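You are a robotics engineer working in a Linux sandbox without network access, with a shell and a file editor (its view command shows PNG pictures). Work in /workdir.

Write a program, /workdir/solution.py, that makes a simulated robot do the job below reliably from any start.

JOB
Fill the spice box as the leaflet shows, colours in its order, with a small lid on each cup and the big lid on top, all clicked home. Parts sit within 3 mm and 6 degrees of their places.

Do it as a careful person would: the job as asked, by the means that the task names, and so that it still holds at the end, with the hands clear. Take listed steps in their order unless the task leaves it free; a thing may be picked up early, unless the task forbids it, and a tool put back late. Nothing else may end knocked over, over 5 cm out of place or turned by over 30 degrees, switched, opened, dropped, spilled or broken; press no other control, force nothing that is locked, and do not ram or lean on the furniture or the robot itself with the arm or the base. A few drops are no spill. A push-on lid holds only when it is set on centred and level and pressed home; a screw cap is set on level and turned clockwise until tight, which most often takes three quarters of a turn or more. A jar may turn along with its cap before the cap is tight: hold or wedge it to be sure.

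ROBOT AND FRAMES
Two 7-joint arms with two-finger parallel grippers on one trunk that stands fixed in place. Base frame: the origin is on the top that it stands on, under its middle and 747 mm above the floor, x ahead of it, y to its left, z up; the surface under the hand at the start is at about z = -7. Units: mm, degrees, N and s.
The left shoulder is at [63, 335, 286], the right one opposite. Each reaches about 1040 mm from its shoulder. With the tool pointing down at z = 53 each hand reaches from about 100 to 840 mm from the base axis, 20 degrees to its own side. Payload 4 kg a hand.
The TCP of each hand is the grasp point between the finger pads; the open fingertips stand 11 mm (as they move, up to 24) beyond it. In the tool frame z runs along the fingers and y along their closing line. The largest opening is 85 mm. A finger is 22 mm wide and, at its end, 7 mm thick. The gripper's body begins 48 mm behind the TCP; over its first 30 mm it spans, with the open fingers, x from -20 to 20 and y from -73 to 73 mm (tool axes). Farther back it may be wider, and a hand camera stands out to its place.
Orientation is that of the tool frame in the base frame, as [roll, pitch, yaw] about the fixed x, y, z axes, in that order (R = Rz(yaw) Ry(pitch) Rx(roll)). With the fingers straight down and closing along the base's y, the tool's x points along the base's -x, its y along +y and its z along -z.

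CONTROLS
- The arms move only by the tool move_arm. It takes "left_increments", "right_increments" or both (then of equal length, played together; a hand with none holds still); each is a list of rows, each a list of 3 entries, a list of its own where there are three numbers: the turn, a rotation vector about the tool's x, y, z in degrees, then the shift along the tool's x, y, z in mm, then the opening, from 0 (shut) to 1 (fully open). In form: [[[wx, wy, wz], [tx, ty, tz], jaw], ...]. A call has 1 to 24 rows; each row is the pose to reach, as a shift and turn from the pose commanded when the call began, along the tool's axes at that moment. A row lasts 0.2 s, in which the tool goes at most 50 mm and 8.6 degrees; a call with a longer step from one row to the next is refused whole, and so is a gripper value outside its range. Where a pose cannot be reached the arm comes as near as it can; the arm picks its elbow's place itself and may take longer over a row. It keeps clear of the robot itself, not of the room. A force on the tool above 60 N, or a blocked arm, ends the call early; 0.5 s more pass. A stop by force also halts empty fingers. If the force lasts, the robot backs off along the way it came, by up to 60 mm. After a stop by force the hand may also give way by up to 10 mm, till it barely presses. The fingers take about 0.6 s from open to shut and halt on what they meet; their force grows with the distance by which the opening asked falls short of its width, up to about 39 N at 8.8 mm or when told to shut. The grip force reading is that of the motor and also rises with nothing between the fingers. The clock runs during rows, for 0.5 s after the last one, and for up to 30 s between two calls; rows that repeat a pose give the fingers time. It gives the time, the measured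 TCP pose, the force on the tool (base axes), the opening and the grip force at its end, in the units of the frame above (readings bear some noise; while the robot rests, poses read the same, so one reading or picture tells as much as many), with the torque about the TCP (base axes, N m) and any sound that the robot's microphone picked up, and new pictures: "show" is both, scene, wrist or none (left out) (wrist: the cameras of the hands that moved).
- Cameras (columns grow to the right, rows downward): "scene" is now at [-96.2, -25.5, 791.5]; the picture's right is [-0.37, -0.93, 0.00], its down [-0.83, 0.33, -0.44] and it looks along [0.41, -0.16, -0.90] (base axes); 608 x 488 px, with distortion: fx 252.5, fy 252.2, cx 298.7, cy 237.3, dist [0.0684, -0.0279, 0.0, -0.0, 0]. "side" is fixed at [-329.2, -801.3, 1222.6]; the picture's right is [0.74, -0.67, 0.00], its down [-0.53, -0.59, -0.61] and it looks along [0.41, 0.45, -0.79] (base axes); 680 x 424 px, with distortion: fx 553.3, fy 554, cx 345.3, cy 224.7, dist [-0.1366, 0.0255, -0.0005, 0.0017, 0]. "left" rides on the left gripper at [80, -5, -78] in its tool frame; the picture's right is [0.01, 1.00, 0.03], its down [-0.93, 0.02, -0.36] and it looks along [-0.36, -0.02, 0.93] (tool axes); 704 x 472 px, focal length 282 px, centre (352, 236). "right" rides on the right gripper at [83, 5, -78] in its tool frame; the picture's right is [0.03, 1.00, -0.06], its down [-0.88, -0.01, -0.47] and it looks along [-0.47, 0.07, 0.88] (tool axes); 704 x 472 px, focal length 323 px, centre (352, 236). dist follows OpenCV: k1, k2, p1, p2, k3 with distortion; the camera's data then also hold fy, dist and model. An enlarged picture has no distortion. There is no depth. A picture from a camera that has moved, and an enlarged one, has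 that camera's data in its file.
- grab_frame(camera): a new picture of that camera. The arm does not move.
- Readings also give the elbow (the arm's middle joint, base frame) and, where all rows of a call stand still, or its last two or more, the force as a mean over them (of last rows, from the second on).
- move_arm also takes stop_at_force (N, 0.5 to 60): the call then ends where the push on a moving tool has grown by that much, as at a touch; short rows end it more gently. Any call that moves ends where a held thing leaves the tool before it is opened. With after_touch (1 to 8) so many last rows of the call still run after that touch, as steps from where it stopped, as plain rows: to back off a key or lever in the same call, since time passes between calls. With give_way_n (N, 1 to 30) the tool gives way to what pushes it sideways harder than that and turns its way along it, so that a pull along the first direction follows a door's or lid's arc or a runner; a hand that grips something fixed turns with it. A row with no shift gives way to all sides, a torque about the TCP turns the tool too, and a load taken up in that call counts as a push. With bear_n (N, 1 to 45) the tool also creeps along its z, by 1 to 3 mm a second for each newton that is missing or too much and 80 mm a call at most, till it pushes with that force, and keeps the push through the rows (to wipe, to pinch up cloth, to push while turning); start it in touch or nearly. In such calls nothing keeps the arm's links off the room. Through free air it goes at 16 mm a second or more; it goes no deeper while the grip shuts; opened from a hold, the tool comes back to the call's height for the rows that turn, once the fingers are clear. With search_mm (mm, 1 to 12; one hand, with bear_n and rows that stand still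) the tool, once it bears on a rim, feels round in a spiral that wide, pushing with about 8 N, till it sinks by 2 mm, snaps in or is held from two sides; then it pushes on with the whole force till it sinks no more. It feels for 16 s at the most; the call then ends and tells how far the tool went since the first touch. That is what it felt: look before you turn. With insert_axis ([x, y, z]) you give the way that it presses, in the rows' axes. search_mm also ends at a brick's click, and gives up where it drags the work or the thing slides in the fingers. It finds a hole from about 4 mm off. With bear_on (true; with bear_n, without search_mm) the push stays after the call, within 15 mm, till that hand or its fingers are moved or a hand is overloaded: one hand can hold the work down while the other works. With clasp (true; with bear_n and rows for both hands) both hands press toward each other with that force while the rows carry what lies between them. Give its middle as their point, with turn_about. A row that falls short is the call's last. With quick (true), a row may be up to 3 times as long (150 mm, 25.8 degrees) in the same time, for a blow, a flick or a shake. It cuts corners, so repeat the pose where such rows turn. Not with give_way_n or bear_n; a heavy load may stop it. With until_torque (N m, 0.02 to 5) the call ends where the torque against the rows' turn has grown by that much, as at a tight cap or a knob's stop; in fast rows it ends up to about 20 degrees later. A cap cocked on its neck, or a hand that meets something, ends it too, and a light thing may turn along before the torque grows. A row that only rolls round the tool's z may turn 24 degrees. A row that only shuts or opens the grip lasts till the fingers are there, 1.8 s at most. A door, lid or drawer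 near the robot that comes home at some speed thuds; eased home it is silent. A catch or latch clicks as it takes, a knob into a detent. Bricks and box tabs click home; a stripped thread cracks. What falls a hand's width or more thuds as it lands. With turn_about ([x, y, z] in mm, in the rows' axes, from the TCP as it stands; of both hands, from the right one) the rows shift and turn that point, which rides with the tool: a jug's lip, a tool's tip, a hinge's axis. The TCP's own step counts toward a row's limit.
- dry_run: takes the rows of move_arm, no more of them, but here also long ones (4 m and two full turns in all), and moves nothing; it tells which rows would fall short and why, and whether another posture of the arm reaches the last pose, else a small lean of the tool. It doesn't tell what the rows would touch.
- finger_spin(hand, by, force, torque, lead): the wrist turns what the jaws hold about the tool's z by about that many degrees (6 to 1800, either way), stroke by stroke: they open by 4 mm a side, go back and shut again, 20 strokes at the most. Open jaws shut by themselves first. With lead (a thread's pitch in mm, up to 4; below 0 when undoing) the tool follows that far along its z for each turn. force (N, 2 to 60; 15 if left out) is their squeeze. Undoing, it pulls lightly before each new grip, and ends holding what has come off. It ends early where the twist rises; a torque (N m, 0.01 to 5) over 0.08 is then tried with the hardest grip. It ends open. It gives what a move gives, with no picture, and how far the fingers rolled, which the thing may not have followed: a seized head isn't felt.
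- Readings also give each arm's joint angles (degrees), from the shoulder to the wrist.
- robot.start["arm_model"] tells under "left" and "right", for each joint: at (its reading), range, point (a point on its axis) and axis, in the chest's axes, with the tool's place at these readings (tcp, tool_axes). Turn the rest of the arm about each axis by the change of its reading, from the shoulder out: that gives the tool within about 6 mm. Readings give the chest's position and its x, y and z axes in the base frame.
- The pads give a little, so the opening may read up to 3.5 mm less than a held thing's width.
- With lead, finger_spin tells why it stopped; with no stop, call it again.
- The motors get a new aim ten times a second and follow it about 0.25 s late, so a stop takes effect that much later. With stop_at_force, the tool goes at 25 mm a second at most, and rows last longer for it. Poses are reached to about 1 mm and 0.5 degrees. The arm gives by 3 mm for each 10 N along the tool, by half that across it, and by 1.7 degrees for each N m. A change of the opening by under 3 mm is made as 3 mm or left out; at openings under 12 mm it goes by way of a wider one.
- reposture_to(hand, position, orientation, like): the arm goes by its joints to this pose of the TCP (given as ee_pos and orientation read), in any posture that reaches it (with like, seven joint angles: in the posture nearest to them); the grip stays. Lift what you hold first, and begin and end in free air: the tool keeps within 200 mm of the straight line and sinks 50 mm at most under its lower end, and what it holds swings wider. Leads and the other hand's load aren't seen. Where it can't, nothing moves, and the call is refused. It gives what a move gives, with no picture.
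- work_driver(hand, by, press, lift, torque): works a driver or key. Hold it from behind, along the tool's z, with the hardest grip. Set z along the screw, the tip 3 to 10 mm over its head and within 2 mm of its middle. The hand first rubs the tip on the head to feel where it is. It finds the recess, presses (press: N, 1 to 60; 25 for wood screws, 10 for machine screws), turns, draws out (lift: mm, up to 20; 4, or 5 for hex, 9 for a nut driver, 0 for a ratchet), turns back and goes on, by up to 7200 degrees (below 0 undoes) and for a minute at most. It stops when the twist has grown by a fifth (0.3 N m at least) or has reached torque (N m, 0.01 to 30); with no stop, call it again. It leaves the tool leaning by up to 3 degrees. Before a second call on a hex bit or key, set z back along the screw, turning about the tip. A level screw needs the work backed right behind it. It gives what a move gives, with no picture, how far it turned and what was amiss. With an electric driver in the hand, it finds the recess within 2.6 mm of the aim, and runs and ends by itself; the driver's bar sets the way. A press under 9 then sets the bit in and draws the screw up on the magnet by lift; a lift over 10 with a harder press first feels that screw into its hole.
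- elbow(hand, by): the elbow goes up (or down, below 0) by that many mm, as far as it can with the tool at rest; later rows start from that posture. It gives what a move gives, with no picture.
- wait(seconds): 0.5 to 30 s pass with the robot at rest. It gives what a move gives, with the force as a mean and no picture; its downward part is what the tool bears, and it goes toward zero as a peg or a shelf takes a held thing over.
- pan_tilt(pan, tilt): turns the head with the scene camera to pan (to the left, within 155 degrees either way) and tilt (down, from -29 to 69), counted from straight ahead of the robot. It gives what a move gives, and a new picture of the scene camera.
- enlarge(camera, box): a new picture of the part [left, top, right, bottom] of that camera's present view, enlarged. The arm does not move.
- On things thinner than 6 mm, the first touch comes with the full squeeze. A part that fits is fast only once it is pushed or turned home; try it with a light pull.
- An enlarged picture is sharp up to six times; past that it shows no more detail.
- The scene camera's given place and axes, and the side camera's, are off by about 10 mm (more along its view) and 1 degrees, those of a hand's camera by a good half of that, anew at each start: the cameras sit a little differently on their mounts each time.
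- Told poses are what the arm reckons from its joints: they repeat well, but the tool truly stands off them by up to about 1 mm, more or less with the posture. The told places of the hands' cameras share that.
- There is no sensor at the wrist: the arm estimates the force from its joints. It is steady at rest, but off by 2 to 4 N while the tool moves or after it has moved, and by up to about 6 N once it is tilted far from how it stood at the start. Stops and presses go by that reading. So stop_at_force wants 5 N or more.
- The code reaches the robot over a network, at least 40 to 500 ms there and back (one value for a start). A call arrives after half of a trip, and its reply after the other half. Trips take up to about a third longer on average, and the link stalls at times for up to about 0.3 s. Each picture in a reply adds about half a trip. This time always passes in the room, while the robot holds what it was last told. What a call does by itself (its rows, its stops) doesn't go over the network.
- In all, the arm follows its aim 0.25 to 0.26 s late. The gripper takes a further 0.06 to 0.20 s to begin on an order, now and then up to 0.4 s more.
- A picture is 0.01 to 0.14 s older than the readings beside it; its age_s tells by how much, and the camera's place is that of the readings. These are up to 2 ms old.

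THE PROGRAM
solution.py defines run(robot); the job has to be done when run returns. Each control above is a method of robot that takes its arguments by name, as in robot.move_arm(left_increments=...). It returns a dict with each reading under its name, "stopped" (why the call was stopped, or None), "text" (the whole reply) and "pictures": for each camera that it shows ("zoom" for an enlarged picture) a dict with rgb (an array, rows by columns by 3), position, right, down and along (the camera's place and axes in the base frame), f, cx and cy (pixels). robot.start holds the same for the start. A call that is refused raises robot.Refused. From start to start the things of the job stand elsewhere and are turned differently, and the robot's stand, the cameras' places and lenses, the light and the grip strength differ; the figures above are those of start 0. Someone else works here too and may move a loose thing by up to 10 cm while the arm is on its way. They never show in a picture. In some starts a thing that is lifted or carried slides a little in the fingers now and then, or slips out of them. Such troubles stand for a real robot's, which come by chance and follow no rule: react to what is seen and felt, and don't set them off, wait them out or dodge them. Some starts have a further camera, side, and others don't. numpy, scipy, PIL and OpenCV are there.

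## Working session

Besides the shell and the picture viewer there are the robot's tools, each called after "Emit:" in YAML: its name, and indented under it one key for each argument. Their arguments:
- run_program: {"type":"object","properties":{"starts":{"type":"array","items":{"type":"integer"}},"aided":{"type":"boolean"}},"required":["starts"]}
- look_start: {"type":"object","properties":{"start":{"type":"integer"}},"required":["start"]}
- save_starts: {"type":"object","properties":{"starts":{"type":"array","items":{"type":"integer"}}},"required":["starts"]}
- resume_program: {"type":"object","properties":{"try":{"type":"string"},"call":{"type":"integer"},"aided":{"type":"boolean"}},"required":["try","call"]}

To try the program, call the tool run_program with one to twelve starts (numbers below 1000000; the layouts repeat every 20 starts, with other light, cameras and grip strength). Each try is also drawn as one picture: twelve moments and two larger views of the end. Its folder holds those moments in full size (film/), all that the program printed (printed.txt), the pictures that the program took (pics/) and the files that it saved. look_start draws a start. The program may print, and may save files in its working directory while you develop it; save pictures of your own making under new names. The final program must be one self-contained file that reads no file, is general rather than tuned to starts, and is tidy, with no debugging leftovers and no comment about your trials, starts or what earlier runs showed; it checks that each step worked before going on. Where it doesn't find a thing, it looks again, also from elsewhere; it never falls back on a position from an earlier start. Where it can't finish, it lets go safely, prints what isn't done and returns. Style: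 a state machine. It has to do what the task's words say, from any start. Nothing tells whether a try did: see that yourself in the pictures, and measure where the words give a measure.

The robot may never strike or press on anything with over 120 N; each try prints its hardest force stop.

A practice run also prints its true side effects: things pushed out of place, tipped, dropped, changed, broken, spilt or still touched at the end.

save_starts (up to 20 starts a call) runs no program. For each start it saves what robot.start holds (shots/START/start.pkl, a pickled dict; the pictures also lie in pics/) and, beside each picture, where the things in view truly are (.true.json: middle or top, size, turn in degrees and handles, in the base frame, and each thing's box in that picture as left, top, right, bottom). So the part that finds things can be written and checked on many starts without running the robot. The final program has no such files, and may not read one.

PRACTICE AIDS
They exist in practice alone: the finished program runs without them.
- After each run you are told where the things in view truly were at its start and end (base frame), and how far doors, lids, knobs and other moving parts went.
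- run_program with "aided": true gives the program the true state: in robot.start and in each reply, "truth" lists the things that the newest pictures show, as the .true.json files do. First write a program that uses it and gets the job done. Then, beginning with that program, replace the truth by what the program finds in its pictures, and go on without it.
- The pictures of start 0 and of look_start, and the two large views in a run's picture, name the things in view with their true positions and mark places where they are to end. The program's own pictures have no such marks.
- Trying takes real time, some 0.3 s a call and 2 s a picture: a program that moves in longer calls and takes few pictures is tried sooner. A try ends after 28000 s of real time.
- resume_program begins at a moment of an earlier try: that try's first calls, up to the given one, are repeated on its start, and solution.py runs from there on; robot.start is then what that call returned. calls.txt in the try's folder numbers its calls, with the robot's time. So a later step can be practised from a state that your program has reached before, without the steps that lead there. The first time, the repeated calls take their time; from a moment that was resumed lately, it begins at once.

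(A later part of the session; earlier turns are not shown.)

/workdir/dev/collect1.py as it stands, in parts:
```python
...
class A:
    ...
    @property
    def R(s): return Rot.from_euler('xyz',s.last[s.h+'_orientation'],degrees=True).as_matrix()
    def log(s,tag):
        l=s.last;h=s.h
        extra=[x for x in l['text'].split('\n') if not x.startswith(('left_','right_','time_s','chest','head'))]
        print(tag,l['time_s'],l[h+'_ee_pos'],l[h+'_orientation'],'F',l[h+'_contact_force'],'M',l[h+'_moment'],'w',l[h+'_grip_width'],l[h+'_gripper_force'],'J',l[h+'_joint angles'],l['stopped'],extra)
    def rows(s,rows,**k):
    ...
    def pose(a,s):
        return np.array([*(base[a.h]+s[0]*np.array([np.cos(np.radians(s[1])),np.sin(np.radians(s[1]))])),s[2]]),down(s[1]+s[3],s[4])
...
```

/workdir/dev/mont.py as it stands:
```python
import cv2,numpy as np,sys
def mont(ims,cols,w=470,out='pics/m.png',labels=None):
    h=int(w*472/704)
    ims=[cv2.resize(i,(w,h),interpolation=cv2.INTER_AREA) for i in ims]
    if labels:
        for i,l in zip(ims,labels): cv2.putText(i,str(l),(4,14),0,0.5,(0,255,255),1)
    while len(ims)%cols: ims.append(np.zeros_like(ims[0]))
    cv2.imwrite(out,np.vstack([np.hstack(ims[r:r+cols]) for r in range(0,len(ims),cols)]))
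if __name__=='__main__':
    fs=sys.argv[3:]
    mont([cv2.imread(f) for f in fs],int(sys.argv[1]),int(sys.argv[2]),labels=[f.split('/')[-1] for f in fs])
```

Emit:
run_program:
  starts: [0,4,7]
  aided: true

```text
start 0: the program ran to its end; ended at 86 s after 36 calls; force stops 0; side effects: none; picture: runs/006_start0/film.png
truly, at the start (base frame, mm): round spice box middle [214.0, -113.0, 26.0], turned 100.0 degrees; mustard cup middle [324.0, 261.0, 16.0], turned 170.0 degrees; chilli cup middle [403.0, 76.0, 16.0], turned 169.0 degrees; fennel cup middle [147.0, 132.0, 13.0], turned 126.0 degrees; split gram cup middle [383.0, 184.0, 16.0], turned 46.0 degrees; cumin cup middle [239.0, 125.0, 16.0], turned 36.0 degrees; turmeric cup middle [311.0, 157.0, 16.0], turned 103.0 degrees; lentil cup middle [306.0, 78.0, 16.0], turned -102.0 degrees; small clear lid middle [213.0, -314.0, 8.0], turned 95.0 degrees; small clear lid middle [287.0, -319.0, 8.0], turned -92.0 degrees; small clear lid middle [420.0, -92.0, 5.0], turned 89.0 degrees; small clear lid middle [188.0, -395.0, 8.0], turned -49.0 degrees; small clear lid middle [273.0, -402.0, 8.0], turned 65.0 degrees; small clear lid middle [353.0, -361.0, 8.0], turned -150.0 degrees; small clear lid middle [193.0, -458.0, 8.0], turned -17.0 degrees; big window lid middle [326.0, -527.0, 13.0], turned 109.0 degrees
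truly, at the end (base frame, mm): round spice box middle [214.0, -113.0, 26.0], turned 100.0 degrees; mustard cup middle [324.0, 261.0, 16.0], turned 170.0 degrees; chilli cup middle [403.0, 76.0, 16.0], turned 169.0 degrees; fennel cup middle [147.0, 132.0, 13.0], turned 126.0 degrees; split gram cup middle [383.0, 184.0, 16.0], turned 46.0 degrees; cumin cup middle [239.0, 125.0, 16.0], turned 36.0 degrees; turmeric cup middle [311.0, 157.0, 16.0], turned 103.0 degrees; lentil cup middle [306.0, 78.0, 16.0], turned -102.0 degrees; small clear lid middle [213.0, -314.0, 8.0], turned 95.0 degrees; small clear lid middle [287.0, -319.0, 8.0], turned -92.0 degrees; small clear lid middle [420.0, -92.0, 5.0], turned 89.0 degrees; small clear lid middle [188.0, -395.0, 8.0], turned -49.0 degrees; small clear lid middle [273.0, -402.0, 8.0], turned 65.0 degrees; small clear lid middle [353.0, -361.0, 8.0], turned -150.0 degrees; small clear lid middle [193.0, -458.0, 8.0], turned -17.0 degrees; big window lid middle [326.0, -527.0, 13.0], turned 109.0 degrees
left [ 593.  -35.  313. -145.    0.] [32.9, 41.9, -6.5, 44.2, 4.4, 94.1, 142.5]
right [ 423.  -37.  348. -143.    0.] [-21.3, 15.4, 21.1, 81.5, -5.5, 84.1, -137.7]

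start 4: the program ran to its end; ended at 89 s after 37 calls; force stops 0; side effects: none; picture: runs/006_start4/film.png
truly, at the start (base frame, mm): round spice box middle [434.0, 84.0, 29.0], turned 88.0 degrees; fennel cup middle [225.0, 395.0, 14.0], turned -133.0 degrees; turmeric cup middle [505.0, 306.0, 18.0], turned -53.0 degrees; mustard cup middle [337.0, 335.0, 18.0], turned 140.0 degrees; split gram cup middle [422.0, 355.0, 18.0], turned -8.0 degrees; lentil cup middle [406.0, 289.0, 18.0], turned 59.0 degrees; cumin cup middle [501.0, 394.0, 18.0], turned -8.0 degrees; chilli cup middle [423.0, 444.0, 18.0], turned 106.0 degrees; small clear lid middle [241.0, -107.0, 9.0], turned 146.0 degrees; small clear lid middle [333.0, -105.0, 9.0], turned 137.0 degrees; small clear lid middle [425.0, -108.0, 9.0], turned -108.0 degrees; small clear lid middle [255.0, -199.0, 9.0], turned 8.0 degrees; small clear lid middle [329.0, -182.0, 9.0], turned 35.0 degrees; small clear lid middle [396.0, -177.0, 9.0], turned 33.0 degrees; small clear lid middle [241.0, -268.0, 9.0], turned -45.0 degrees; big window lid middle [369.0, -318.0, 14.0], turned 174.0 degrees
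truly, at the end (base frame, mm): round spice box middle [434.0, 84.0, 29.0], turned 88.0 degrees; fennel cup middle [225.0, 395.0, 14.0], turned -133.0 degrees; turmeric cup middle [505.0, 306.0, 18.0], turned -53.0 degrees; mustard cup middle [337.0, 335.0, 18.0], turned 140.0 degrees; split gram cup middle [422.0, 355.0, 18.0], turned -8.0 degrees; lentil cup middle [406.0, 289.0, 18.0], turned 59.0 degrees; cumin cup middle [501.0, 394.0, 18.0], turned -8.0 degrees; chilli cup middle [423.0, 444.0, 18.0], turned 106.0 degrees; small clear lid middle [241.0, -107.0, 9.0], turned 146.0 degrees; small clear lid middle [333.0, -105.0, 9.0], turned 137.0 degrees; small clear lid middle [425.0, -108.0, 9.0], turned -108.0 degrees; small clear lid middle [255.0, -199.0, 9.0], turned 8.0 degrees; small clear lid middle [329.0, -182.0, 9.0], turned 35.0 degrees; small clear lid middle [396.0, -177.0, 9.0], turned 33.0 degrees; small clear lid middle [241.0, -268.0, 9.0], turned -45.0 degrees; big window lid middle [369.0, -318.0, 14.0], turned 174.0 degrees
left [ 411.   -7.  263. -173.   -0.] [-38.0, 34.1, -73.4, 94.0, 33.6, 77.4, 139.7]
right [410.  25. 323. 155.   0.] [-5.7, 18.6, -42.1, 86.2, 12.5, 80.0, 142.9]

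start 7: the program ran to its end; ended at 92 s after 36 calls; force stops 0; side effects: none; picture: runs/006_start7/film.png
truly, at the start (base frame, mm): round spice box middle [275.0, -70.0, 32.0], turned 41.0 degrees; cumin cup middle [367.0, 258.0, 21.0], turned 159.0 degrees; fennel cup middle [33.0, 166.0, 17.0], turned -67.0 degrees; mustard cup middle [303.0, 284.0, 21.0], turned -174.0 degrees; split gram cup middle [308.0, 123.0, 21.0], turned 164.0 degrees; chilli cup middle [395.0, 167.0, 21.0], turned 60.0 degrees; turmeric cup middle [416.0, -251.0, 21.0], turned -70.0 degrees; lentil cup middle [242.0, 343.0, 21.0], turned 92.0 degrees; small clear lid middle [224.0, -267.0, 13.0], turned -47.0 degrees; small clear lid middle [325.0, -264.0, 13.0], turned -5.0 degrees; small clear lid middle [320.0, 190.0, 13.0], turned 56.0 degrees; small clear lid middle [239.0, -338.0, 13.0], turned 76.0 degrees; small clear lid middle [307.0, -345.0, 13.0], turned 150.0 degrees; small clear lid middle [437.0, -324.0, 13.0], turned 139.0 degrees; small clear lid middle [246.0, -406.0, 13.0], turned -173.0 degrees; big window lid middle [378.0, -459.0, 17.0], turned -124.0 degrees
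truly, at the end (base frame, mm): round spice box middle [275.0, -70.0, 32.0], turned 41.0 degrees; cumin cup middle [367.0, 258.0, 21.0], turned 159.0 degrees; fennel cup middle [33.0, 166.0, 17.0], turned -67.0 degrees; mustard cup middle [303.0, 284.0, 21.0], turned -174.0 degrees; split gram cup middle [308.0, 123.0, 21.0], turned 164.0 degrees; chilli cup middle [395.0, 167.0, 21.0], turned 60.0 degrees; turmeric cup middle [416.0, -251.0, 21.0], turned -70.0 degrees; lentil cup middle [242.0, 343.0, 21.0], turned 92.0 degrees; small clear lid middle [224.0, -267.0, 13.0], turned -47.0 degrees; small clear lid middle [325.0, -264.0, 13.0], turned -5.0 degrees; small clear lid middle [320.0, 190.0, 13.0], turned 56.0 degrees; small clear lid middle [239.0, -338.0, 13.0], turned 76.0 degrees; small clear lid middle [307.0, -345.0, 13.0], turned 150.0 degrees; small clear lid middle [437.0, -324.0, 13.0], turned 139.0 degrees; small clear lid middle [246.0, -406.0, 13.0], turned -173.0 degrees; big window lid middle [378.0, -459.0, 17.0], turned -124.0 degrees
left [ 471.  -48.  351. -132.    0.] [45.9, 21.9, -2.7, 71.0, 1.0, 87.0, 131.4]
right [ 365.  -29.  318. -151.   -0.] [-6.9, 8.1, 26.6, 96.4, -3.8, 76.4, -145.9]
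```

```bash
cd /workdir; d=runs/006_start4; python3 dev/mont.py 5 390 $(ls $d/pics/*.png | grep -v 000_ | grep -v scene| head -20); python3 -c "
import pickle
for s in (4,7):
  d=pickle.load(open(f'runs/006_start{s}/data.pkl','rb'))
  for h,r in d['views']: print(h[0],[int(x) for x in r[h+'_joint angles']],[int(x) for x in r[h+'_elbow']])
"; df -h . | tail -1; du -sh runs/006_start4
```

```text
l [-69, 9, -39, 112, 6, 61, -7] [75, 391, 702]
l [-50, 8, -56, 111, 10, 54, -10] [90, 379, 703]
l [2, 20, -68, 108, 21, 64, -24] [203, 334, 681]
l [-8, 23, -56, 106, 29, 48, -27] [219, 363, 674]
l [14, 27, -27, 101, 14, 55, -113] [247, 287, 660]
l [-9, 50, -78, 100, 51, 74, 52] [372, 394, 561]
l [6, 45, -59, 100, 47, 76, 10] [353, 306, 586]
l [-61, 43, -86, 124, 37, 53, 54] [188, 586, 593]
l [-40, 12, -35, 124, 9, 45, -80] [120, 390, 698]
r [-35, 6, 0, 113, 0, 60, 0] [93, -361, 704]
r [-15, 4, -16, 112, 1, 53, -1] [87, -343, 706]
r [17, 13, -45, 109, 10, 61, -11] [149, -310, 696]
r [25, 32, -36, 86, 25, 53, -19] [262, -242, 644]
r [19, 49, -56, 77, 41, 74, 69] [363, -230, 561]
r [42, 38, -9, 78, 6, 64, -104] [254, -158, 618]
r [33, 49, -42, 77, 41, 79, 26] [327, -163, 564]
r [-58, 31, -73, 124, 21, 46, 72] [164, -520, 646]
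r [-32, 10, -25, 125, 6, 45, -77] [119, -374, 700]
l [3, 6, 43, 114, -5, 60, 7] [114, 334, 703]
l [23, 3, 24, 113, -1, 53, 2] [84, 325, 705]
l [55, 8, 0, 110, 0, 61, 0] [100, 280, 701]
l [58, 14, -3, 106, 0, 43, 0] [119, 242, 693]
l [75, 25, 19, 101, -10, 54, -89] [112, 153, 663]
l [40, 29, -31, 100, 17, 55, 83] [219, 205, 655]
l [60, 31, -14, 100, 21, 61, 36] [171, 139, 644]
l [-18, 13, -15, 125, -15, 45, 115] [152, 366, 695]
l [1, 9, 13, 125, -2, 45, -66] [128, 334, 701]
r [-16, 6, 21, 113, -2, 60, 3] [103, -348, 704]
r [3, 3, 3, 113, 0, 53, 0] [84, -333, 705]
r [34, 9, -23, 109, 4, 61, -4] [120, -295, 700]
r [29, 0, -20, 123, 0, 41, 0] [65, -334, 706]
r [24, 14, -30, 120, 10, 46, 88] [158, -292, 693]
r [57, 12, 8, 121, -2, 45, -96] [113, -259, 697]
r [44, 21, -22, 121, 23, 53, 27] [169, -230, 679]
r [-34, 16, -34, 125, -8, 44, 107] [150, -400, 691]
r [-10, 9, 0, 125, 0, 45, -70] [126, -347, 700]
/dev/vda        252G  1.8G   80G   3% /
41M	runs/006_start4
```

View /workdir/pics/m.png

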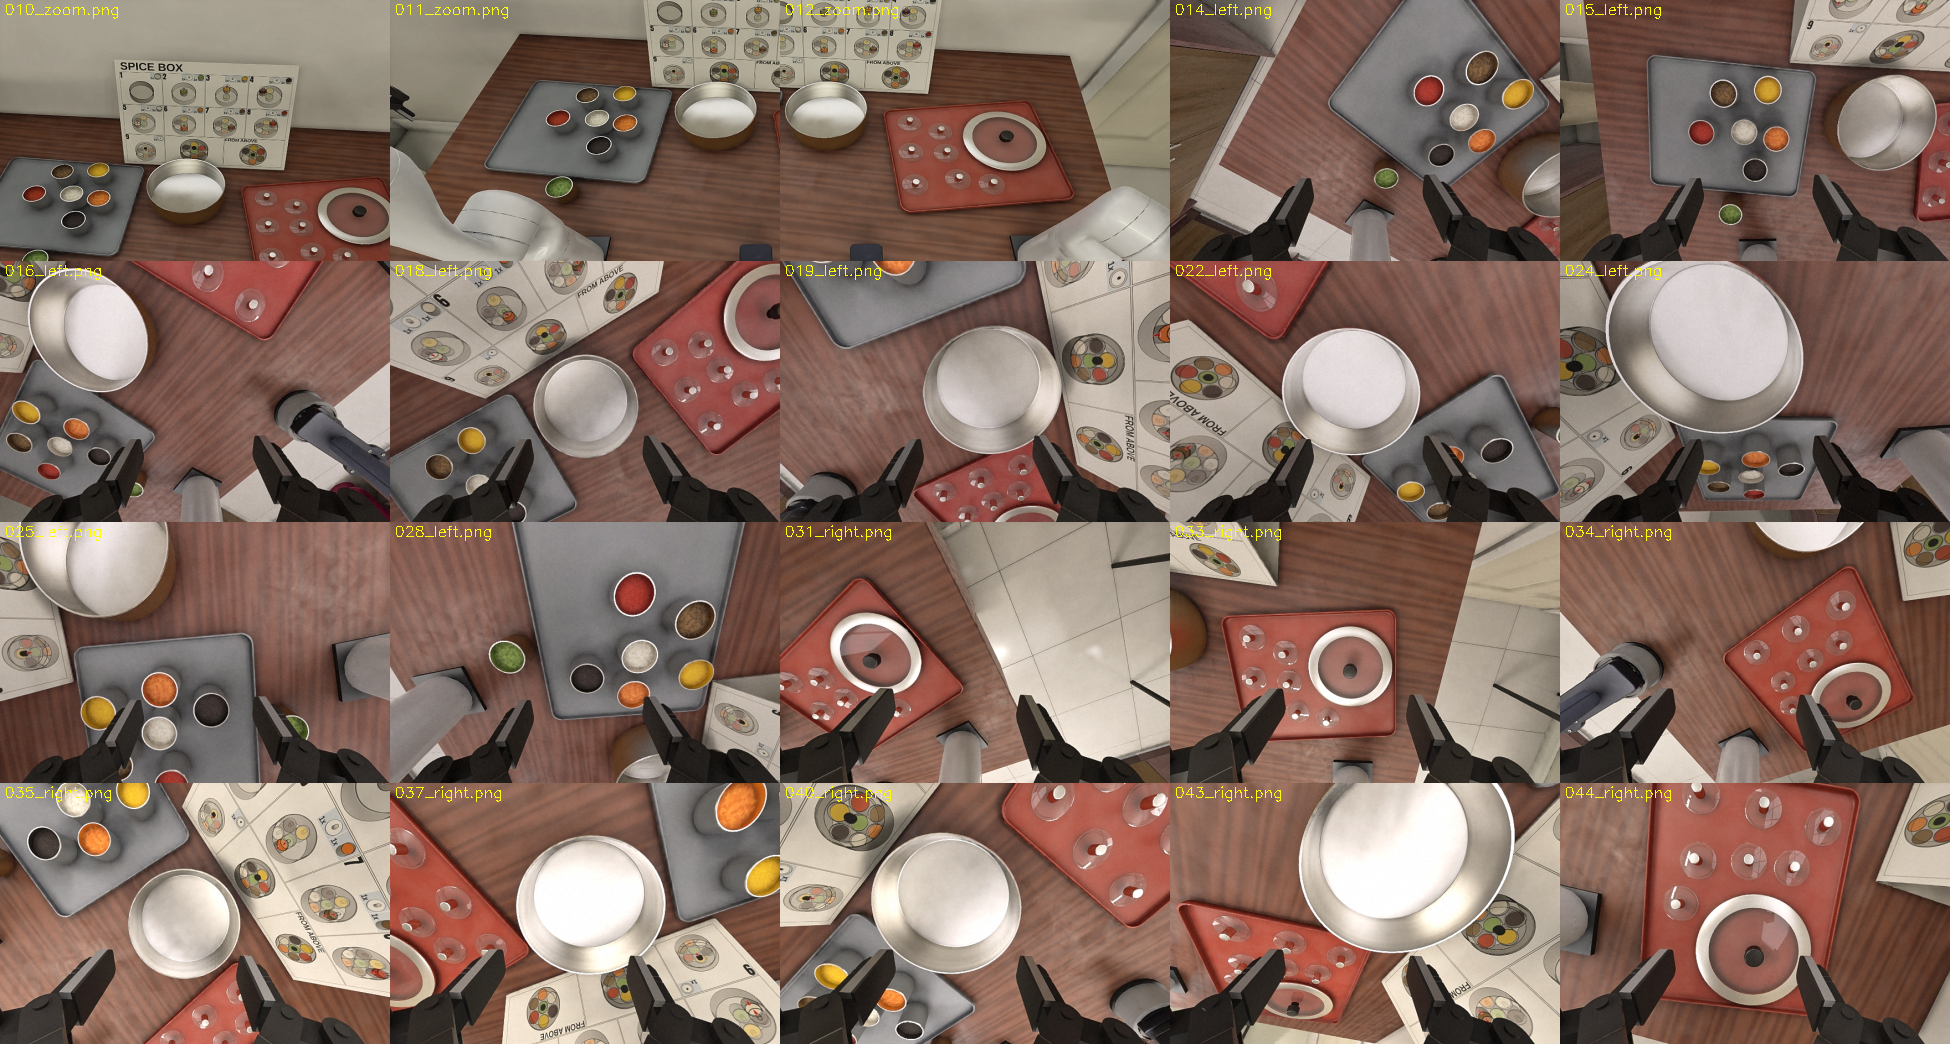

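```bash
cd /workdir; mkdir -p src; cat > src/a_head.py <<'E'
"""Fill the spice box as its leaflet shows.

For each step of the leaflet a small lid is clicked onto the cup of that
colour, and the closed cup is carried by the lid's knob to its place in the
box. The big lid is clicked on last. Units are mm, degrees and N.
"""
from dataclasses import dataclass, field, replace
from itertools import product

import cv2
import numpy as np
from scipy.optimize import least_squares, linear_sum_assignment
from scipy.spatial.transform import Rotation

UP = np.array([0.0, 0.0, 1.0])

# Proportions of the kit; all of them are multiplied by the measured scale.
BOX_RADIUS, BOX_HEIGHT, BOX_FLOOR = 87.5, 68.3, 4.0
CUP_RADIUS, CUP_HEIGHT = 26.15, 40.2
LID_HEIGHT, LID_PLUG, KNOB_RADIUS, KNOB_HEIGHT = 24.15, 5.0, 7.0, 16.0
COVER_HEIGHT, COVER_PLUG, COVER_FACE = 33.2, 7.0, 11.0
COVER_WINDOW, COVER_KNOB_RADIUS, COVER_KNOB_HEIGHT = 69.0, 14.1, 22.0
RING_RADIUS = 55.3


def unit(vector):
    return vector / np.linalg.norm(vector, axis=-1, keepdims=True)


def heading(angle):
    """Level unit vector(s) at an angle from the base's x."""
    angle = np.radians(angle)
    return np.stack([np.cos(angle), np.sin(angle), np.zeros_like(angle)], -1)


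def bearing(vector):
    return np.degrees(np.arctan2(vector[..., 1], vector[..., 0]))


def wrap(angle):
    return (angle + 180.0) % 360.0 - 180.0


def gap(a, b):
    """Level distance between points."""
    return np.linalg.norm(np.asarray(a)[..., :2] - np.asarray(b)[..., :2], axis=-1)


def at_height(point, z):
    return np.array([point[0], point[1], z], float)


E
cat > src/b_view.py <<'E'
# ---------------------------------------------------------------- pictures

def fingertip(width):
    """How far the fingertips stand beyond the TCP at an opening."""
    return 24.0 - 13.0 * (width / 85.0) ** 2.3


class View:
    """A picture with its camera. A hand's picture also knows the tool's pose."""

    def __init__(self, picture, arm=None):
        self.rgb = np.asarray(picture["rgb"], np.float32)
        self.white = self.rgb.min(axis=2)
        self.told_place = np.array(picture["position"], float)
        self.told_axes = np.column_stack([picture[k] for k in ("right", "down", "along")])
        self.f = float(picture["f"])
        self.middle = np.array([picture["cx"], picture["cy"]], float)
        self.size = np.array(self.white.shape[::-1])
        self.free = np.ones(self.white.shape, np.float32)
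        self.arm = arm
        self.remount(arm.mount if arm else np.zeros(6))
        if arm:
            self.tcp, self.tool = arm.tcp, arm.tool
            self.hide_fingers(arm.width)

    def remount(self, mount):
        """Correct the told camera by a shift and a turn in its own axes."""
        self.place = self.told_place + self.told_axes @ mount[:3]
        self.axes = self.told_axes @ Rotation.from_rotvec(mount[3:], degrees=True).as_matrix()

    def hide_fingers(self, width):
        half, tip = width / 2, fingertip(width)
        pad = product((-11.5, 11.5), (half + 0.3, half + 11), (tip - 40, tip + 0.5))
        link = product((-20, 20), (half + 2, half + 32), (-55, tip - 38))
        for corners in (np.array(list(pad)), np.array(list(link))):
            for side in (1, -1):
                pixels = self.project(self.tcp + (corners * [1, side, 1]) @ self.tool.T)
                cv2.fillConvexPoly(self.free, cv2.convexHull(pixels.astype(np.int32)), 0.0)

    def project(self, points):
        local = (points - self.place) @ self.axes
        pixels = self.middle + self.f * local[..., :2] / np.maximum(local[..., 2:], 1.0)
        return np.clip(pixels, -2e4, 2e4)

    def sample(self, image, points):
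        """Values of an image of this view at a grid of points in space."""
        pixels = self.project(points).astype(np.float32)
        return cv2.remap(image, pixels, None, cv2.INTER_LINEAR)

    def sees(self, points):
        return self.sample(self.free, points) > 0.99

    def pixel_size(self, point):
        return max((point - self.place) @ self.axes[:, 2], 20.0) / self.f

    def along_ray(self, point, z):
        """The point at height z that lies on the line of sight to a point."""
        ray = point - self.place
        return self.place + ray * (z - self.place[2]) / ray[2]


def circle_points(centre, radii, count=72):
    """Points on level circles: one row for each angle, one column for each radius."""
    spokes = heading(np.arange(count) * 360.0 / count)
    return centre + spokes[:, None] * np.atleast_1d(radii)[None, :, None]


@dataclass
class Circle:
    """A level circle as one view shows it; support is the share of it that has an edge."""
    view: View
    centre: np.ndarray
    radius: float
    support: float
    visible: float

    def with_radius(self, radius):
        """Its centre, if its true radius is the given one."""
        return self.view.place + (self.centre - self.view.place) * radius / self.radius

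    def radius_at(self, z):
        return self.radius * (self.view.place[2] - z) / (self.view.place[2] - self.centre[2])


def fit_circle(view, centre, radius, sign=1):
    """Refine a circle on the edge that is bright inside (sign 1) or outside (-1)."""
    pixel = view.pixel_size(centre)
    smooth = cv2.GaussianBlur(view.white, (0, 0), 0.8)
    spokes = circle_points(np.zeros(3), 1.0, 120)[:, 0]
    model = np.column_stack([spokes[:, :2], np.ones(len(spokes))])
    rows = np.arange(len(spokes))
    tolerance = max(0.7 * pixel, 0.12, 0.004 * radius)
    for span in (4 * tolerance, 3 * tolerance, 2.5 * tolerance):
        offsets = np.linspace(-span, span, 25)
        points = circle_points(centre, radius + offsets, len(spokes))
        step = spokes[:, None] * 0.7 * pixel
        slope = sign * (view.sample(smooth, points - step) - view.sample(smooth, points + step))
        peak = np.clip(slope.argmax(axis=1), 1, len(offsets) - 2)
        before, top, after = (slope[rows, peak + k] for k in (-1, 0, 1))
        fraction = 0.5 * (after - before) / np.maximum(2 * top - before - after, 1e-6)
        edge = offsets[peak] + np.clip(fraction, -1, 1) * (offsets[1] - offsets[0])
        visible = view.sees(points).all(axis=1)
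        usable = visible & (top > 4) & (top >= before) & (top >= after)
        if usable.sum() < 20:
            return None
        weight = usable * 1.0
        for _ in range(8):
            change = np.linalg.lstsq(model * weight[:, None], edge * weight, rcond=None)[0]
            miss = edge - model @ change
            weight = usable / (1 + (miss / tolerance) ** 2)
        centre, radius = centre + [change[0], change[1], 0], radius + change[2]
    return Circle(view, centre, radius, np.mean(usable & (abs(miss) < tolerance)), visible.mean())


def find_circles(view, middle, reach, radius, spread, sign=1, count=12, least=0.5):
    """Level circles of about that radius within reach of a point, best first."""
    cell = max(radius / 50, min(radius / 9, 0.8 * view.pixel_size(middle)), reach / 450)
    span = np.arange(-reach - 1.3 * radius, reach + 1.3 * radius, cell)
    grid = middle + np.stack([*np.meshgrid(span, span), np.zeros((len(span),) * 2)], -1)
    blur = max(0.5 * cell / view.pixel_size(middle), 0.5)
    flat = view.sample(cv2.GaussianBlur(view.white, (0, 0), blur), grid)
    valid = cv2.erode(view.sees(grid).astype(np.float32), np.ones((5, 5)))
    gx, gy = (cv2.Sobel(flat, cv2.CV_32F, *order) / 8 for order in ((1, 0), (0, 1)))
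    strength = np.hypot(gx, gy) + 1e-6
    weight = valid * strength / (strength + 4.0)
    angles = np.radians(np.arange(0, 360, 10))
    facing = [cv2.dilate(weight * np.clip(-sign * (gx * c + gy * s) / strength * 8 - 7, 0, 1), np.ones((2, 2)))
              for c, s in zip(np.cos(angles).tolist(), np.sin(angles).tolist())]
    border = int(radius * (1 + spread) / cell) + 2
    inner = len(span) - 2 * border
    radii = np.arange(radius * (1 - spread), radius * (1 + spread), 0.8 * cell)
    scores = np.zeros((len(radii), inner, inner), np.float32)
    for score, r in zip(scores, radii / cell):
        for image, angle in zip(facing, angles):
            x, y = border + int(np.ceil(r * np.cos(angle))), border + int(np.ceil(r * np.sin(angle)))
            score += image[y:y + inner, x:x + inner]
    best = scores.max(axis=0) / len(angles)
    found = []
    for _ in range(count):
        y, x = np.unravel_index(best.argmax(), best.shape)
        if best[y, x] < 0.6 * least:
            break
        circle = fit_circle(view, grid[y + border, x + border], radii[scores[:, y, x].argmax()], sign)
        if circle and circle.support >= least and abs(circle.radius / radius - 1) < spread + 0.02:
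            found.append(circle)
        cv2.circle(best, (int(x), int(y)), int(0.8 * radius / cell), 0.0, -1)
    return sorted(found, key=lambda c: -c.support)


E
cat > dev/common.py <<'E'
import sys,pickle,glob,json,time,types
sys.path.insert(0,'/workdir/dev')
from mont import mont
def load(*parts):
    src=''.join(open(f).read() for f in sorted(glob.glob('/workdir/src/*.py')) if not parts or f.split('/')[-1][0] in parts)
    open('/workdir/dev/sol.py','w').write(src)
load()
from sol import *
np.set_printoptions(precision=2,suppress=True,linewidth=170)
class FakeArm:
    def __init__(s,h): s.mount=np.zeros(6); s.side=h
    def set(s,r):
        h=s.side; s.tcp=np.array(r[h+'_ee_pos']); s.tool=Rotation.from_euler('xyz',r[h+'_orientation'],degrees=True).as_matrix(); s.width=r[h+'_grip_width']; return s
def draw(v,cs,im=None,col=(0,255,0)):
    if im is None: im=(v.rgb[...,::-1]*(0.6+0.4*v.free[...,None])+(1-v.free[...,None])*[40,0,0]).astype('u1').copy()
    for c in cs:
        p=v.project(circle_points(c.centre,c.radius)[:,0])
        for q in p[::3]: cv2.circle(im,(int(round(q[0])),int(round(q[1]))),1,col,-1)
        cv2.putText(im,'%.2f'%c.support,tuple(int(x) for x in p[0]),0,0.45,col,1)
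    return im
E
cat > dev/t1.py <<'E'
from common import *
s=sys.argv[1]
d=pickle.load(open(f'runs/006_start{s}/data.pkl','rb'))
T=d['start']['truth']
arms={h:FakeArm(h) for h in('left','right')}
V=[View(r['pictures'][h],arms[h].set(r)) for h,r in d['views']]+[View(d['sl']),View(d['sr'])]
ims=[]
for i in (0,1,2,3,7,8,9,10,11,12,18,19):
    v=V[i];t=time.time()
    m=np.array([300,v.place[1] if v.arm else (250 if i==18 else -250),0.])
    cups=find_circles(v,m+[0,0,38],330,CUP_RADIUS,0.13)
    kn=find_circles(v,m+[0,0,22],330,KNOB_RADIUS,0.2,count=25,least=0.7)
    bx=find_circles(v,m+[0,0,62],330,BOX_RADIUS,0.12,count=3)
    cv=find_circles(v,m+[0,0,9],330,COVER_WINDOW,0.12,sign=-1,count=3)
    print(i,time.time()-t,[round(c.radius,1) for c in cups+kn+bx+cv])
    im=draw(v,cups); draw(v,kn,im,(255,255,0)); draw(v,bx,im,(0,0,255)); draw(v,cv,im,(255,0,255)); ims.append(im)
mont(ims,4,490)
E
python3 dev/t1.py 7 | sed 's/np.float64//g'
```

```text
0 0.8804752826690674 [(28.9), (28.8)]
1 0.6256260871887207 [(28.3), (28.4), (28.1), (28.8), (7.2)]
2 0.8373146057128906 [(28.3), (28.5), (28.9), (29.1), (24.9), (7.2), (6.3), (93.5)]
3 0.7679288387298584 [(24.5), (24.5), (24.5), (27.6), (24.6), (28.3), (7.1), (7.1), (7.1), (7.3), (93.0)]
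7 0.8089282512664795 [(27.5), (27.7), (27.2), (27.6), (23.5), (26.5), (27.4), (6.9)]
8 0.8103489875793457 [(28.7), (28.5), (28.8), (7.5)]
9 0.8585860729217529 [(28.7), (25.1), (24.9), (24.8), (25.0), (25.0), (7.3), (7.3), (7.1), (7.5), (7.3), (5.8), (76.8), (72.4)]
10 0.6943895816802979 [(28.1), (25.0), (25.0), (25.1), (24.9), (25.1), (24.7), (7.1), (7.1), (7.3), (7.1), (7.3), (7.1), (77.7), (71.8)]
11 0.8528761863708496 [(28.0), (24.8), (24.6), (25.1), (7.4), (7.4), (7.2), (93.5)]
12 0.8618950843811035 [(27.8), (24.9), (24.7), (27.8), (7.3), (7.2), (93.4)]
18 0.62261962890625 [(27.7), (27.7), (27.8), (27.9), (27.9), (24.8), (27.3), (25.0), (6.6), (5.7), (7.8), (7.9), (7.7), (5.8), (7.8), (91.4)]
19 0.6393771171569824 [(28.1), (26.3), (26.3), (26.3), (26.3), (26.2), (26.1), (22.3), (6.9), (6.9), (6.8), (7.0), (7.0), (7.0), (7.9), (5.7), (7.9), (8.5), (7.9), (5.5), (5.6), (7.5), (85.7), (91.4), (71.4)]
```

View /workdir/pics/m.png

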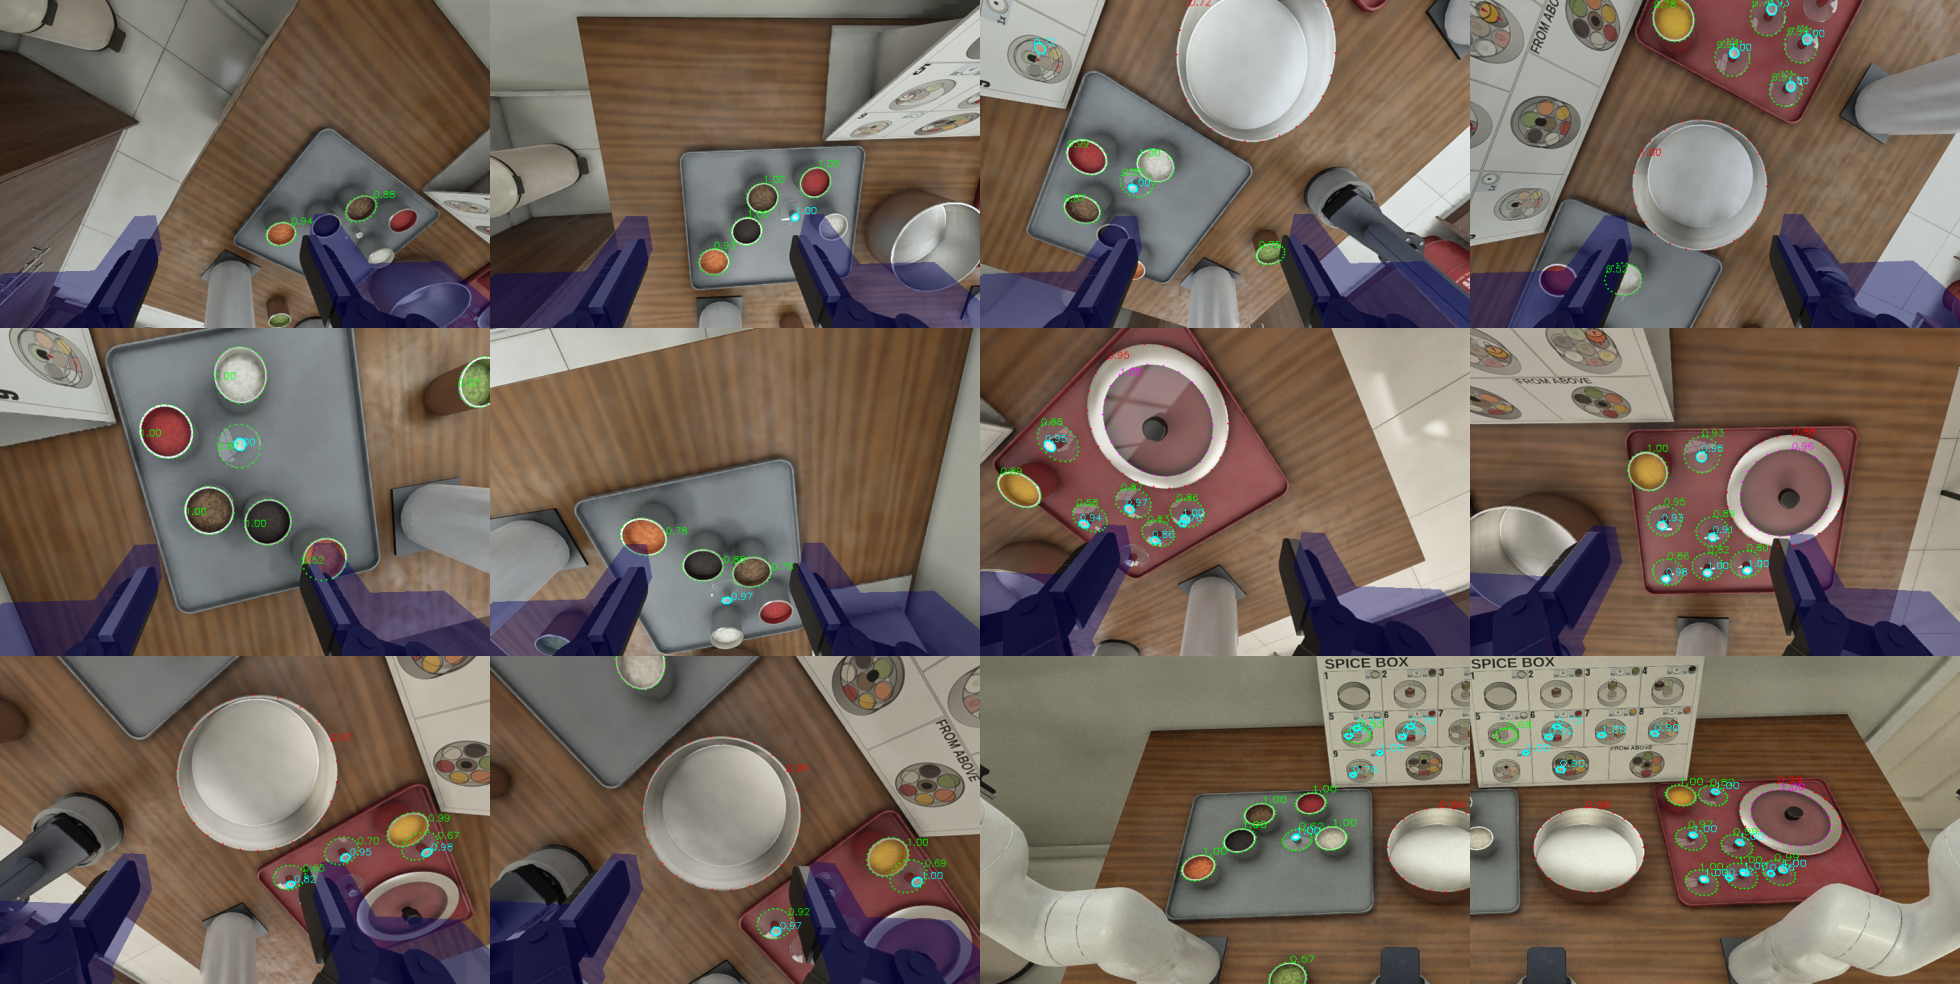

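```bash
cd /workdir; cat > dev/t2.py <<'E'
from common import *
im=cv2.imread('runs/002_start0/pics/001_zoom.png')
sx,sy=608/704,486/472
c=np.float32([[26,146],[612,33],[679,346],[211,460]])*[sx,sy]
H=cv2.getPerspectiveTransform(c.astype('f4'),np.float32([[20,20],[1020,20],[1020,820],[20,820]]))
o=cv2.warpPerspective(im,H,(1040,840),flags=cv2.INTER_CUBIC)
for k in range(0,1001,100):
    cv2.line(o,(20+k,0),(20+k,12),(0,0,255)); cv2.line(o,(0,20+k),(12,20+k),(0,0,255))
cv2.imwrite('pics/m.png',o)
E
python3 dev/t2.py
```

```text
(no output)
```

View /workdir/pics/m.png

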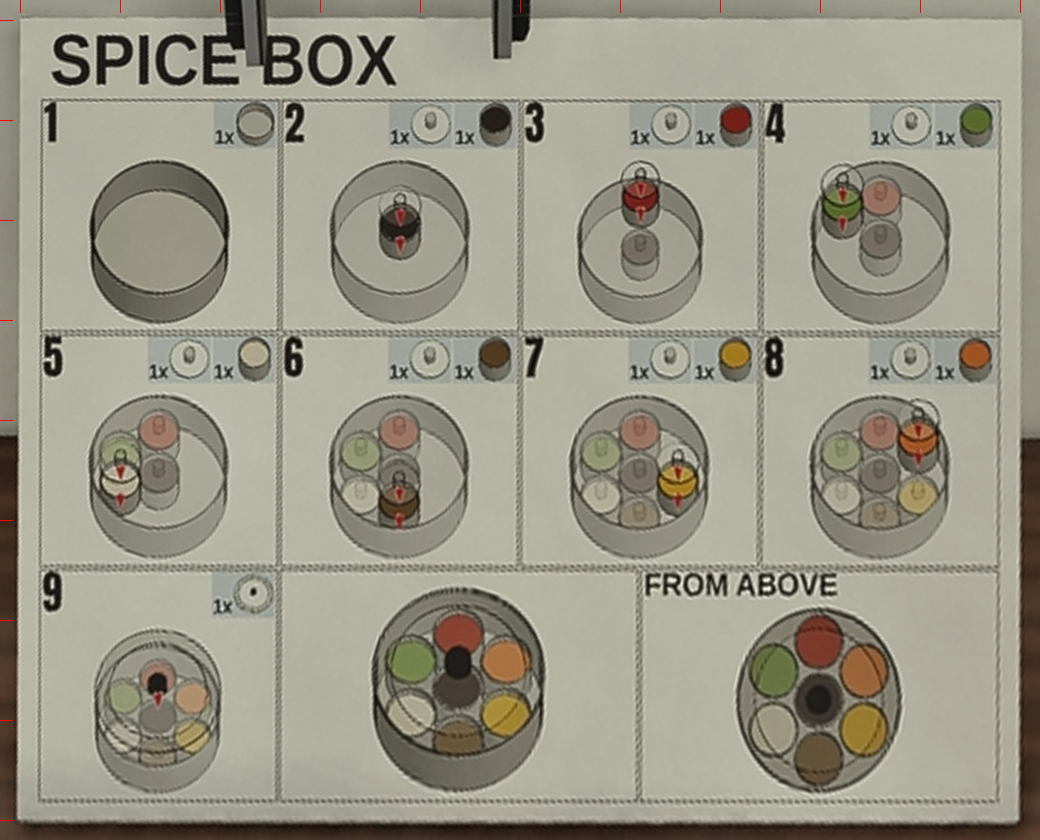

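```bash
cd /workdir; cat > src/c_leaflet.py <<'E'
# ----------------------------------------------------------------- leaflet

# The printed layout, in thousandths of the sheet's width from its top left corner.
SHEET = np.array([1000.0, 707.0])
SHEET_CORNERS = SHEET * [[0, 0], [1, 0], [1, 1], [0, 1]]
PANEL_COLUMNS, PANEL_ROWS = (20, 260, 500, 740, 980), (71, 277, 484, 690)
TOP_VIEW, TOP_VIEW_RING = np.array([800.0, 601.0]), 52.0
SHEET_WIDTH, SHEET_LEAN = 420.0, 30.0


def panel_corner(number):
    """Top right corner of the panel of a numbered step."""
    row, column = divmod(number - 1, 4)
    return np.array([PANEL_COLUMNS[column + 1], PANEL_ROWS[row]])


def sheet_pattern():
    """How dark the sheet is printed, whatever the colours' order."""
    ink = np.zeros(SHEET[::-1].astype(int), np.float32)
    for number in range(1, 10):
        x, y = panel_corner(number).tolist()
        cv2.rectangle(ink, (x - 240, y), (x, y + 206), 0.3, 3)
        cv2.rectangle(ink, (x - 235, y + 4), (x - 218, y + 37), 0.55, -1)
        cv2.rectangle(ink, (x - (130 if 1 < number < 9 else 66), y + 3), (x - 3, y + 44), 0.12, -1)
        if number < 9:
            cv2.ellipse(ink, (x - 24, y + 22), (15, 19), 0, 0, 360, 0.5, -1)
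        drop, radius = (128, 66) if number in (3, 9) else (126, 70)
        cv2.ellipse(ink, (x - 120, y + drop), (radius - 1, radius + 2), 0, 0, 360, 0.25, -1)
    cv2.rectangle(ink, (260, 484), (620, 690), 0.3, 3)
    cv2.rectangle(ink, (620, 484), (980, 690), 0.3, 3)
    cv2.ellipse(ink, (440, 592), (86, 90), 0, 0, 360, 0.45, -1)
    cv2.circle(ink, tuple(TOP_VIEW.astype(int).tolist()), 82, 0.45, -1)
    cv2.rectangle(ink, (32, 14), (376, 57), 0.4, -1)
    cv2.rectangle(ink, (626, 490), (817, 510), 0.35, -1)
    return ink


def band_pass(image, fine, coarse):
    return cv2.GaussianBlur(image, (0, 0), fine) - cv2.GaussianBlur(image, (0, 0), coarse)


def ink_of(grey, width):
    """Darkness of marks up to that many pixels wide against what surrounds them."""
    paper = cv2.morphologyEx(grey, cv2.MORPH_CLOSE, np.ones((width, width), np.uint8))
    return (paper - grey) / (paper + 10.0)


def transformed(matrix, points):
    points = np.asarray(points, float)
    return cv2.perspectiveTransform(points.reshape(-1, 1, 2), matrix).reshape(points.shape)


def spot_sheet(view):
    """The sheet's four corners in space, roughly, and how well it matches there."""
    shrink = 8
    pattern = band_pass(sheet_pattern(), shrink, 60)[::shrink, ::shrink]
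    cell = shrink * SHEET_WIDTH / SHEET[0]
    across, height = np.meshgrid(np.arange(-620, 620, cell), np.arange(380, -80, -cell))
    grey = cv2.GaussianBlur(view.rgb.mean(axis=2), (0, 0), 0.8)
    best, corners = 0.0, None
    for yaw, distance in product(range(-24, 25, 3), range(390, 671, 35)):
        rise = heading(yaw) * np.sin(np.radians(SHEET_LEAN)) + UP * np.cos(np.radians(SHEET_LEAN))
        plane = [distance, 0, 0] + across[..., None] * heading(yaw - 90) + height[..., None] * rise
        ink = band_pass(ink_of(view.sample(grey, plane), 25), 0.8, 60 / shrink)
        _, score, _, (x, y) = cv2.minMaxLoc(cv2.matchTemplate(ink, pattern, cv2.TM_CCOEFF_NORMED))
        if score > best:
            best = score
            corners = plane[y, x] + SHEET_CORNERS * cell / shrink @ [heading(yaw - 90), -rise]
    return corners, best


class Leaflet:
    """The sheet as laid over one view, given its rough corners."""

    def __init__(self, view, corners):
        self.view = view
        self.to_picture = cv2.getPerspectiveTransform(
            SHEET_CORNERS.astype(np.float32), view.project(corners).astype(np.float32))
        pattern, grey = sheet_pattern(), view.rgb.mean(axis=2)
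        criteria = (cv2.TERM_CRITERIA_COUNT | cv2.TERM_CRITERIA_EPS, 40, 1e-5)
        for blur, shrink in ((14, 4), (7, 4), (3, 2)):
            flat = cv2.warpPerspective(grey, self.to_picture, pattern.shape[::-1],
                                       flags=cv2.INTER_LINEAR | cv2.WARP_INVERSE_MAP)
            images = [np.ascontiguousarray(band_pass(image, blur, 6 * blur)[::shrink, ::shrink])
                      for image in (pattern, ink_of(flat, 191))]
            self.match, warp = cv2.findTransformECC(
                *images, np.eye(3, dtype=np.float32), cv2.MOTION_HOMOGRAPHY, criteria, None, 1)
            grow = np.diag([shrink, shrink, 1.0])
            self.to_picture = self.to_picture @ grow @ warp @ np.linalg.inv(grow)

    def colour(self, spots, paper):
        """Median colour at spots of the sheet, relative to a bare place on it."""
        patch = np.array(list(product(range(-3, 4), repeat=2)))
        medians = []
        for points in (spots, paper + 4 * patch):
            pixels = transformed(self.to_picture, points)[None].astype(np.float32)
            medians.append(np.median(cv2.remap(self.view.rgb, pixels, None, cv2.INTER_LINEAR)[0], axis=0))
        return medians[0] / np.maximum(medians[1], 1.0)

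    def step_colours(self):
        """Colour of the cup of each of the steps 2 to 8."""
        disc = circle_points(np.zeros(3), [2, 4, 6], 12)[..., :2].reshape(-1, 2)
        return np.array([self.colour(panel_corner(n) + [-24, 17] + disc, panel_corner(n) + [-24, 70])
                         for n in range(2, 9)])

    def place_colours(self):
        """Colours seen from above: the middle, then the ring anticlockwise from the top."""
        disc = circle_points(np.zeros(3), [3, 7, 11, 15], 12)[..., :2].reshape(-1, 2)
        round_knob = circle_points(np.zeros(3), [17.5, 19], 24)[..., :2].reshape(-1, 2)
        places = [round_knob] + [disc + TOP_VIEW_RING * heading(-90.0 - 60 * k)[:2] for k in range(6)]
        return np.array([self.colour(TOP_VIEW + spots, TOP_VIEW + [125, 0]) for spots in places])

    def corners(self, table):
        """The corners in space, given that the lower edge rests on the table."""
        view = self.view
        lens = np.array([[view.f, 0, view.middle[0]], [0, view.f, view.middle[1]], [0, 0, 1]])
        rays = np.column_stack([SHEET_CORNERS, np.ones(4)]) @ (view.axes @ np.linalg.solve(lens, self.to_picture)).T
        return view.place + rays * (table - view.place[2]) / rays[2:, 2].mean()


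E
python3 - <<'E'
import re
s=open('/workdir/src/b_view.py').read()
s=s.replace('''    visible: float

''','''    visible: float
    contrast: float

''')
s=s.replace('''    return Circle(view, centre, radius, np.mean(usable & (abs(miss) < tolerance)), visible.mean())
''','''    levels = view.sample(view.white, circle_points(centre, radius + sign * offsets * 1.5, len(spokes)))[usable]
    bright, dark = levels[:, :13].max(axis=1), levels[:, -4:].mean(axis=1)
    contrast = np.median((bright - dark) / (bright + 30.0))
    return Circle(view, centre, radius, np.mean(usable & (abs(miss) < tolerance)), visible.mean(), contrast)
''')
open('/workdir/src/b_view.py','w').write(s)
E
cat > dev/t3.py <<'E'
from common import *
ims=[]
def undist(p):
    K=np.array([[p['f'],0,p['cx']],[0,p['fy'],p['cy']],[0,0,1]]); K2=np.array([[p['f'],0,p['cx']],[0,p['f'],p['cy']],[0,0,1]])
    return dict(p,rgb=cv2.undistort(p['rgb'],K,np.array(p['dist']),None,K2))
mods=set()
for s in range(40):
    p=pickle.load(open(f'shots/{s}/start.pkl','rb'))['pictures']
    mods|={(c,q.get('model')) for c,q in p.items()}
print(mods)
for s in (0,4,7):
    d=pickle.load(open(f'runs/006_start{s}/data.pkl','rb'))
    v=View(d['leaf']); t=time.time()
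    c,sc=spot_sheet(v); L=Leaflet(v,c); C=L.corners(d['start']['truth'][0]['foot_top_z'][0])
    print(s,sc,L.match,time.time()-t,C.round().tolist(),np.linalg.norm(C[0]-C[1]),np.linalg.norm(C[1]-C[2]))
    print(L.step_colours().round(2).tolist(),L.place_colours().round(2).tolist())
    o=cv2.warpPerspective(v.rgb[...,::-1],L.to_picture,(1000,707),flags=cv2.WARP_INVERSE_MAP|1).astype('u1')
    e=cv2.Canny((sheet_pattern()*255).astype('u1'),20,40); o[e>0]=(0,0,255); ims.append(o)
mont(ims,3,600)
E
python3 dev/t3.py | sed 's/0000[0-9]*//g; s/9999[0-9]*//g'
```

```text
{('scene', 'radial'), ('right', None), ('side', 'radial'), ('left', None)}
0 0.8251846432685852 0.701261463642437 1.880260705947876 [[647.0, 166.0, 264.0], [636.0, -266.0, 260.0], [484.0, -260.0, -9.0], [495.0, 173.0, -5.0]] 432.4994746457111 308.6910174208547
[[0.2, 0.17, 0.17], [0.63, 0.18, 0.15], [0.47, 0.57, 0.27], [0.93, 0.91, 0.83], [0.43, 0.33, 0.21], [0.88, 0.68, 0.2], [0.88, 0.46, 0.21]] [[0.33, 0.3, 0.28], [0.68, 0.31, 0.27], [0.57, 0.64, 0.40], [0.88, 0.86, 0.81], [0.56, 0.46, 0.36], [0.85, 0.70, 0.3], [0.85, 0.55, 0.34]]
4 0.8017406463623047 0.6756634459901032 1.762845754623413 [[719.0, 235.0, 254.0], [688.0, -189.0, 258.0], [538.0, -180.0, -5.0], [569.0, 244.0, -9.0]] 424.67781428553565 303.28088624500475
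[[0.5, 0.6, 0.28], [0.87, 0.68, 0.12], [0.2, 0.17, 0.15], [0.93, 0.91, 0.82], [0.87, 0.47, 0.17], [0.43, 0.31, 0.18], [0.62, 0.18, 0.10]] [[0.6, 0.66, 0.50], [0.81, 0.68, 0.25], [0.31, 0.28, 0.25], [0.83, 0.81, 0.75], [0.82, 0.55, 0.31], [0.52, 0.43, 0.31], [0.67, 0.33, 0.23]]
7 0.806341826915741 0.6986299906586371 1.8144724369049072 [[603.0, 140.0, 250.0], [620.0, -273.0, 254.0], [473.0, -281.0, -2.0], [455.0, 132.0, -6.0]] 413.56151621495184 295.44820964568027
[[0.43, 0.31, 0.21], [0.49, 0.56, 0.28], [0.17, 0.14, 0.15], [0.93, 0.91, 0.86], [0.6, 0.18, 0.21], [0.88, 0.67, 0.28], [0.87, 0.46, 0.3]] [[0.50, 0.44, 0.38], [0.56, 0.63, 0.4], [0.31, 0.28, 0.27], [0.87, 0.85, 0.81], [0.67, 0.33, 0.31], [0.83, 0.68, 0.34], [0.83, 0.55, 0.4]]
```

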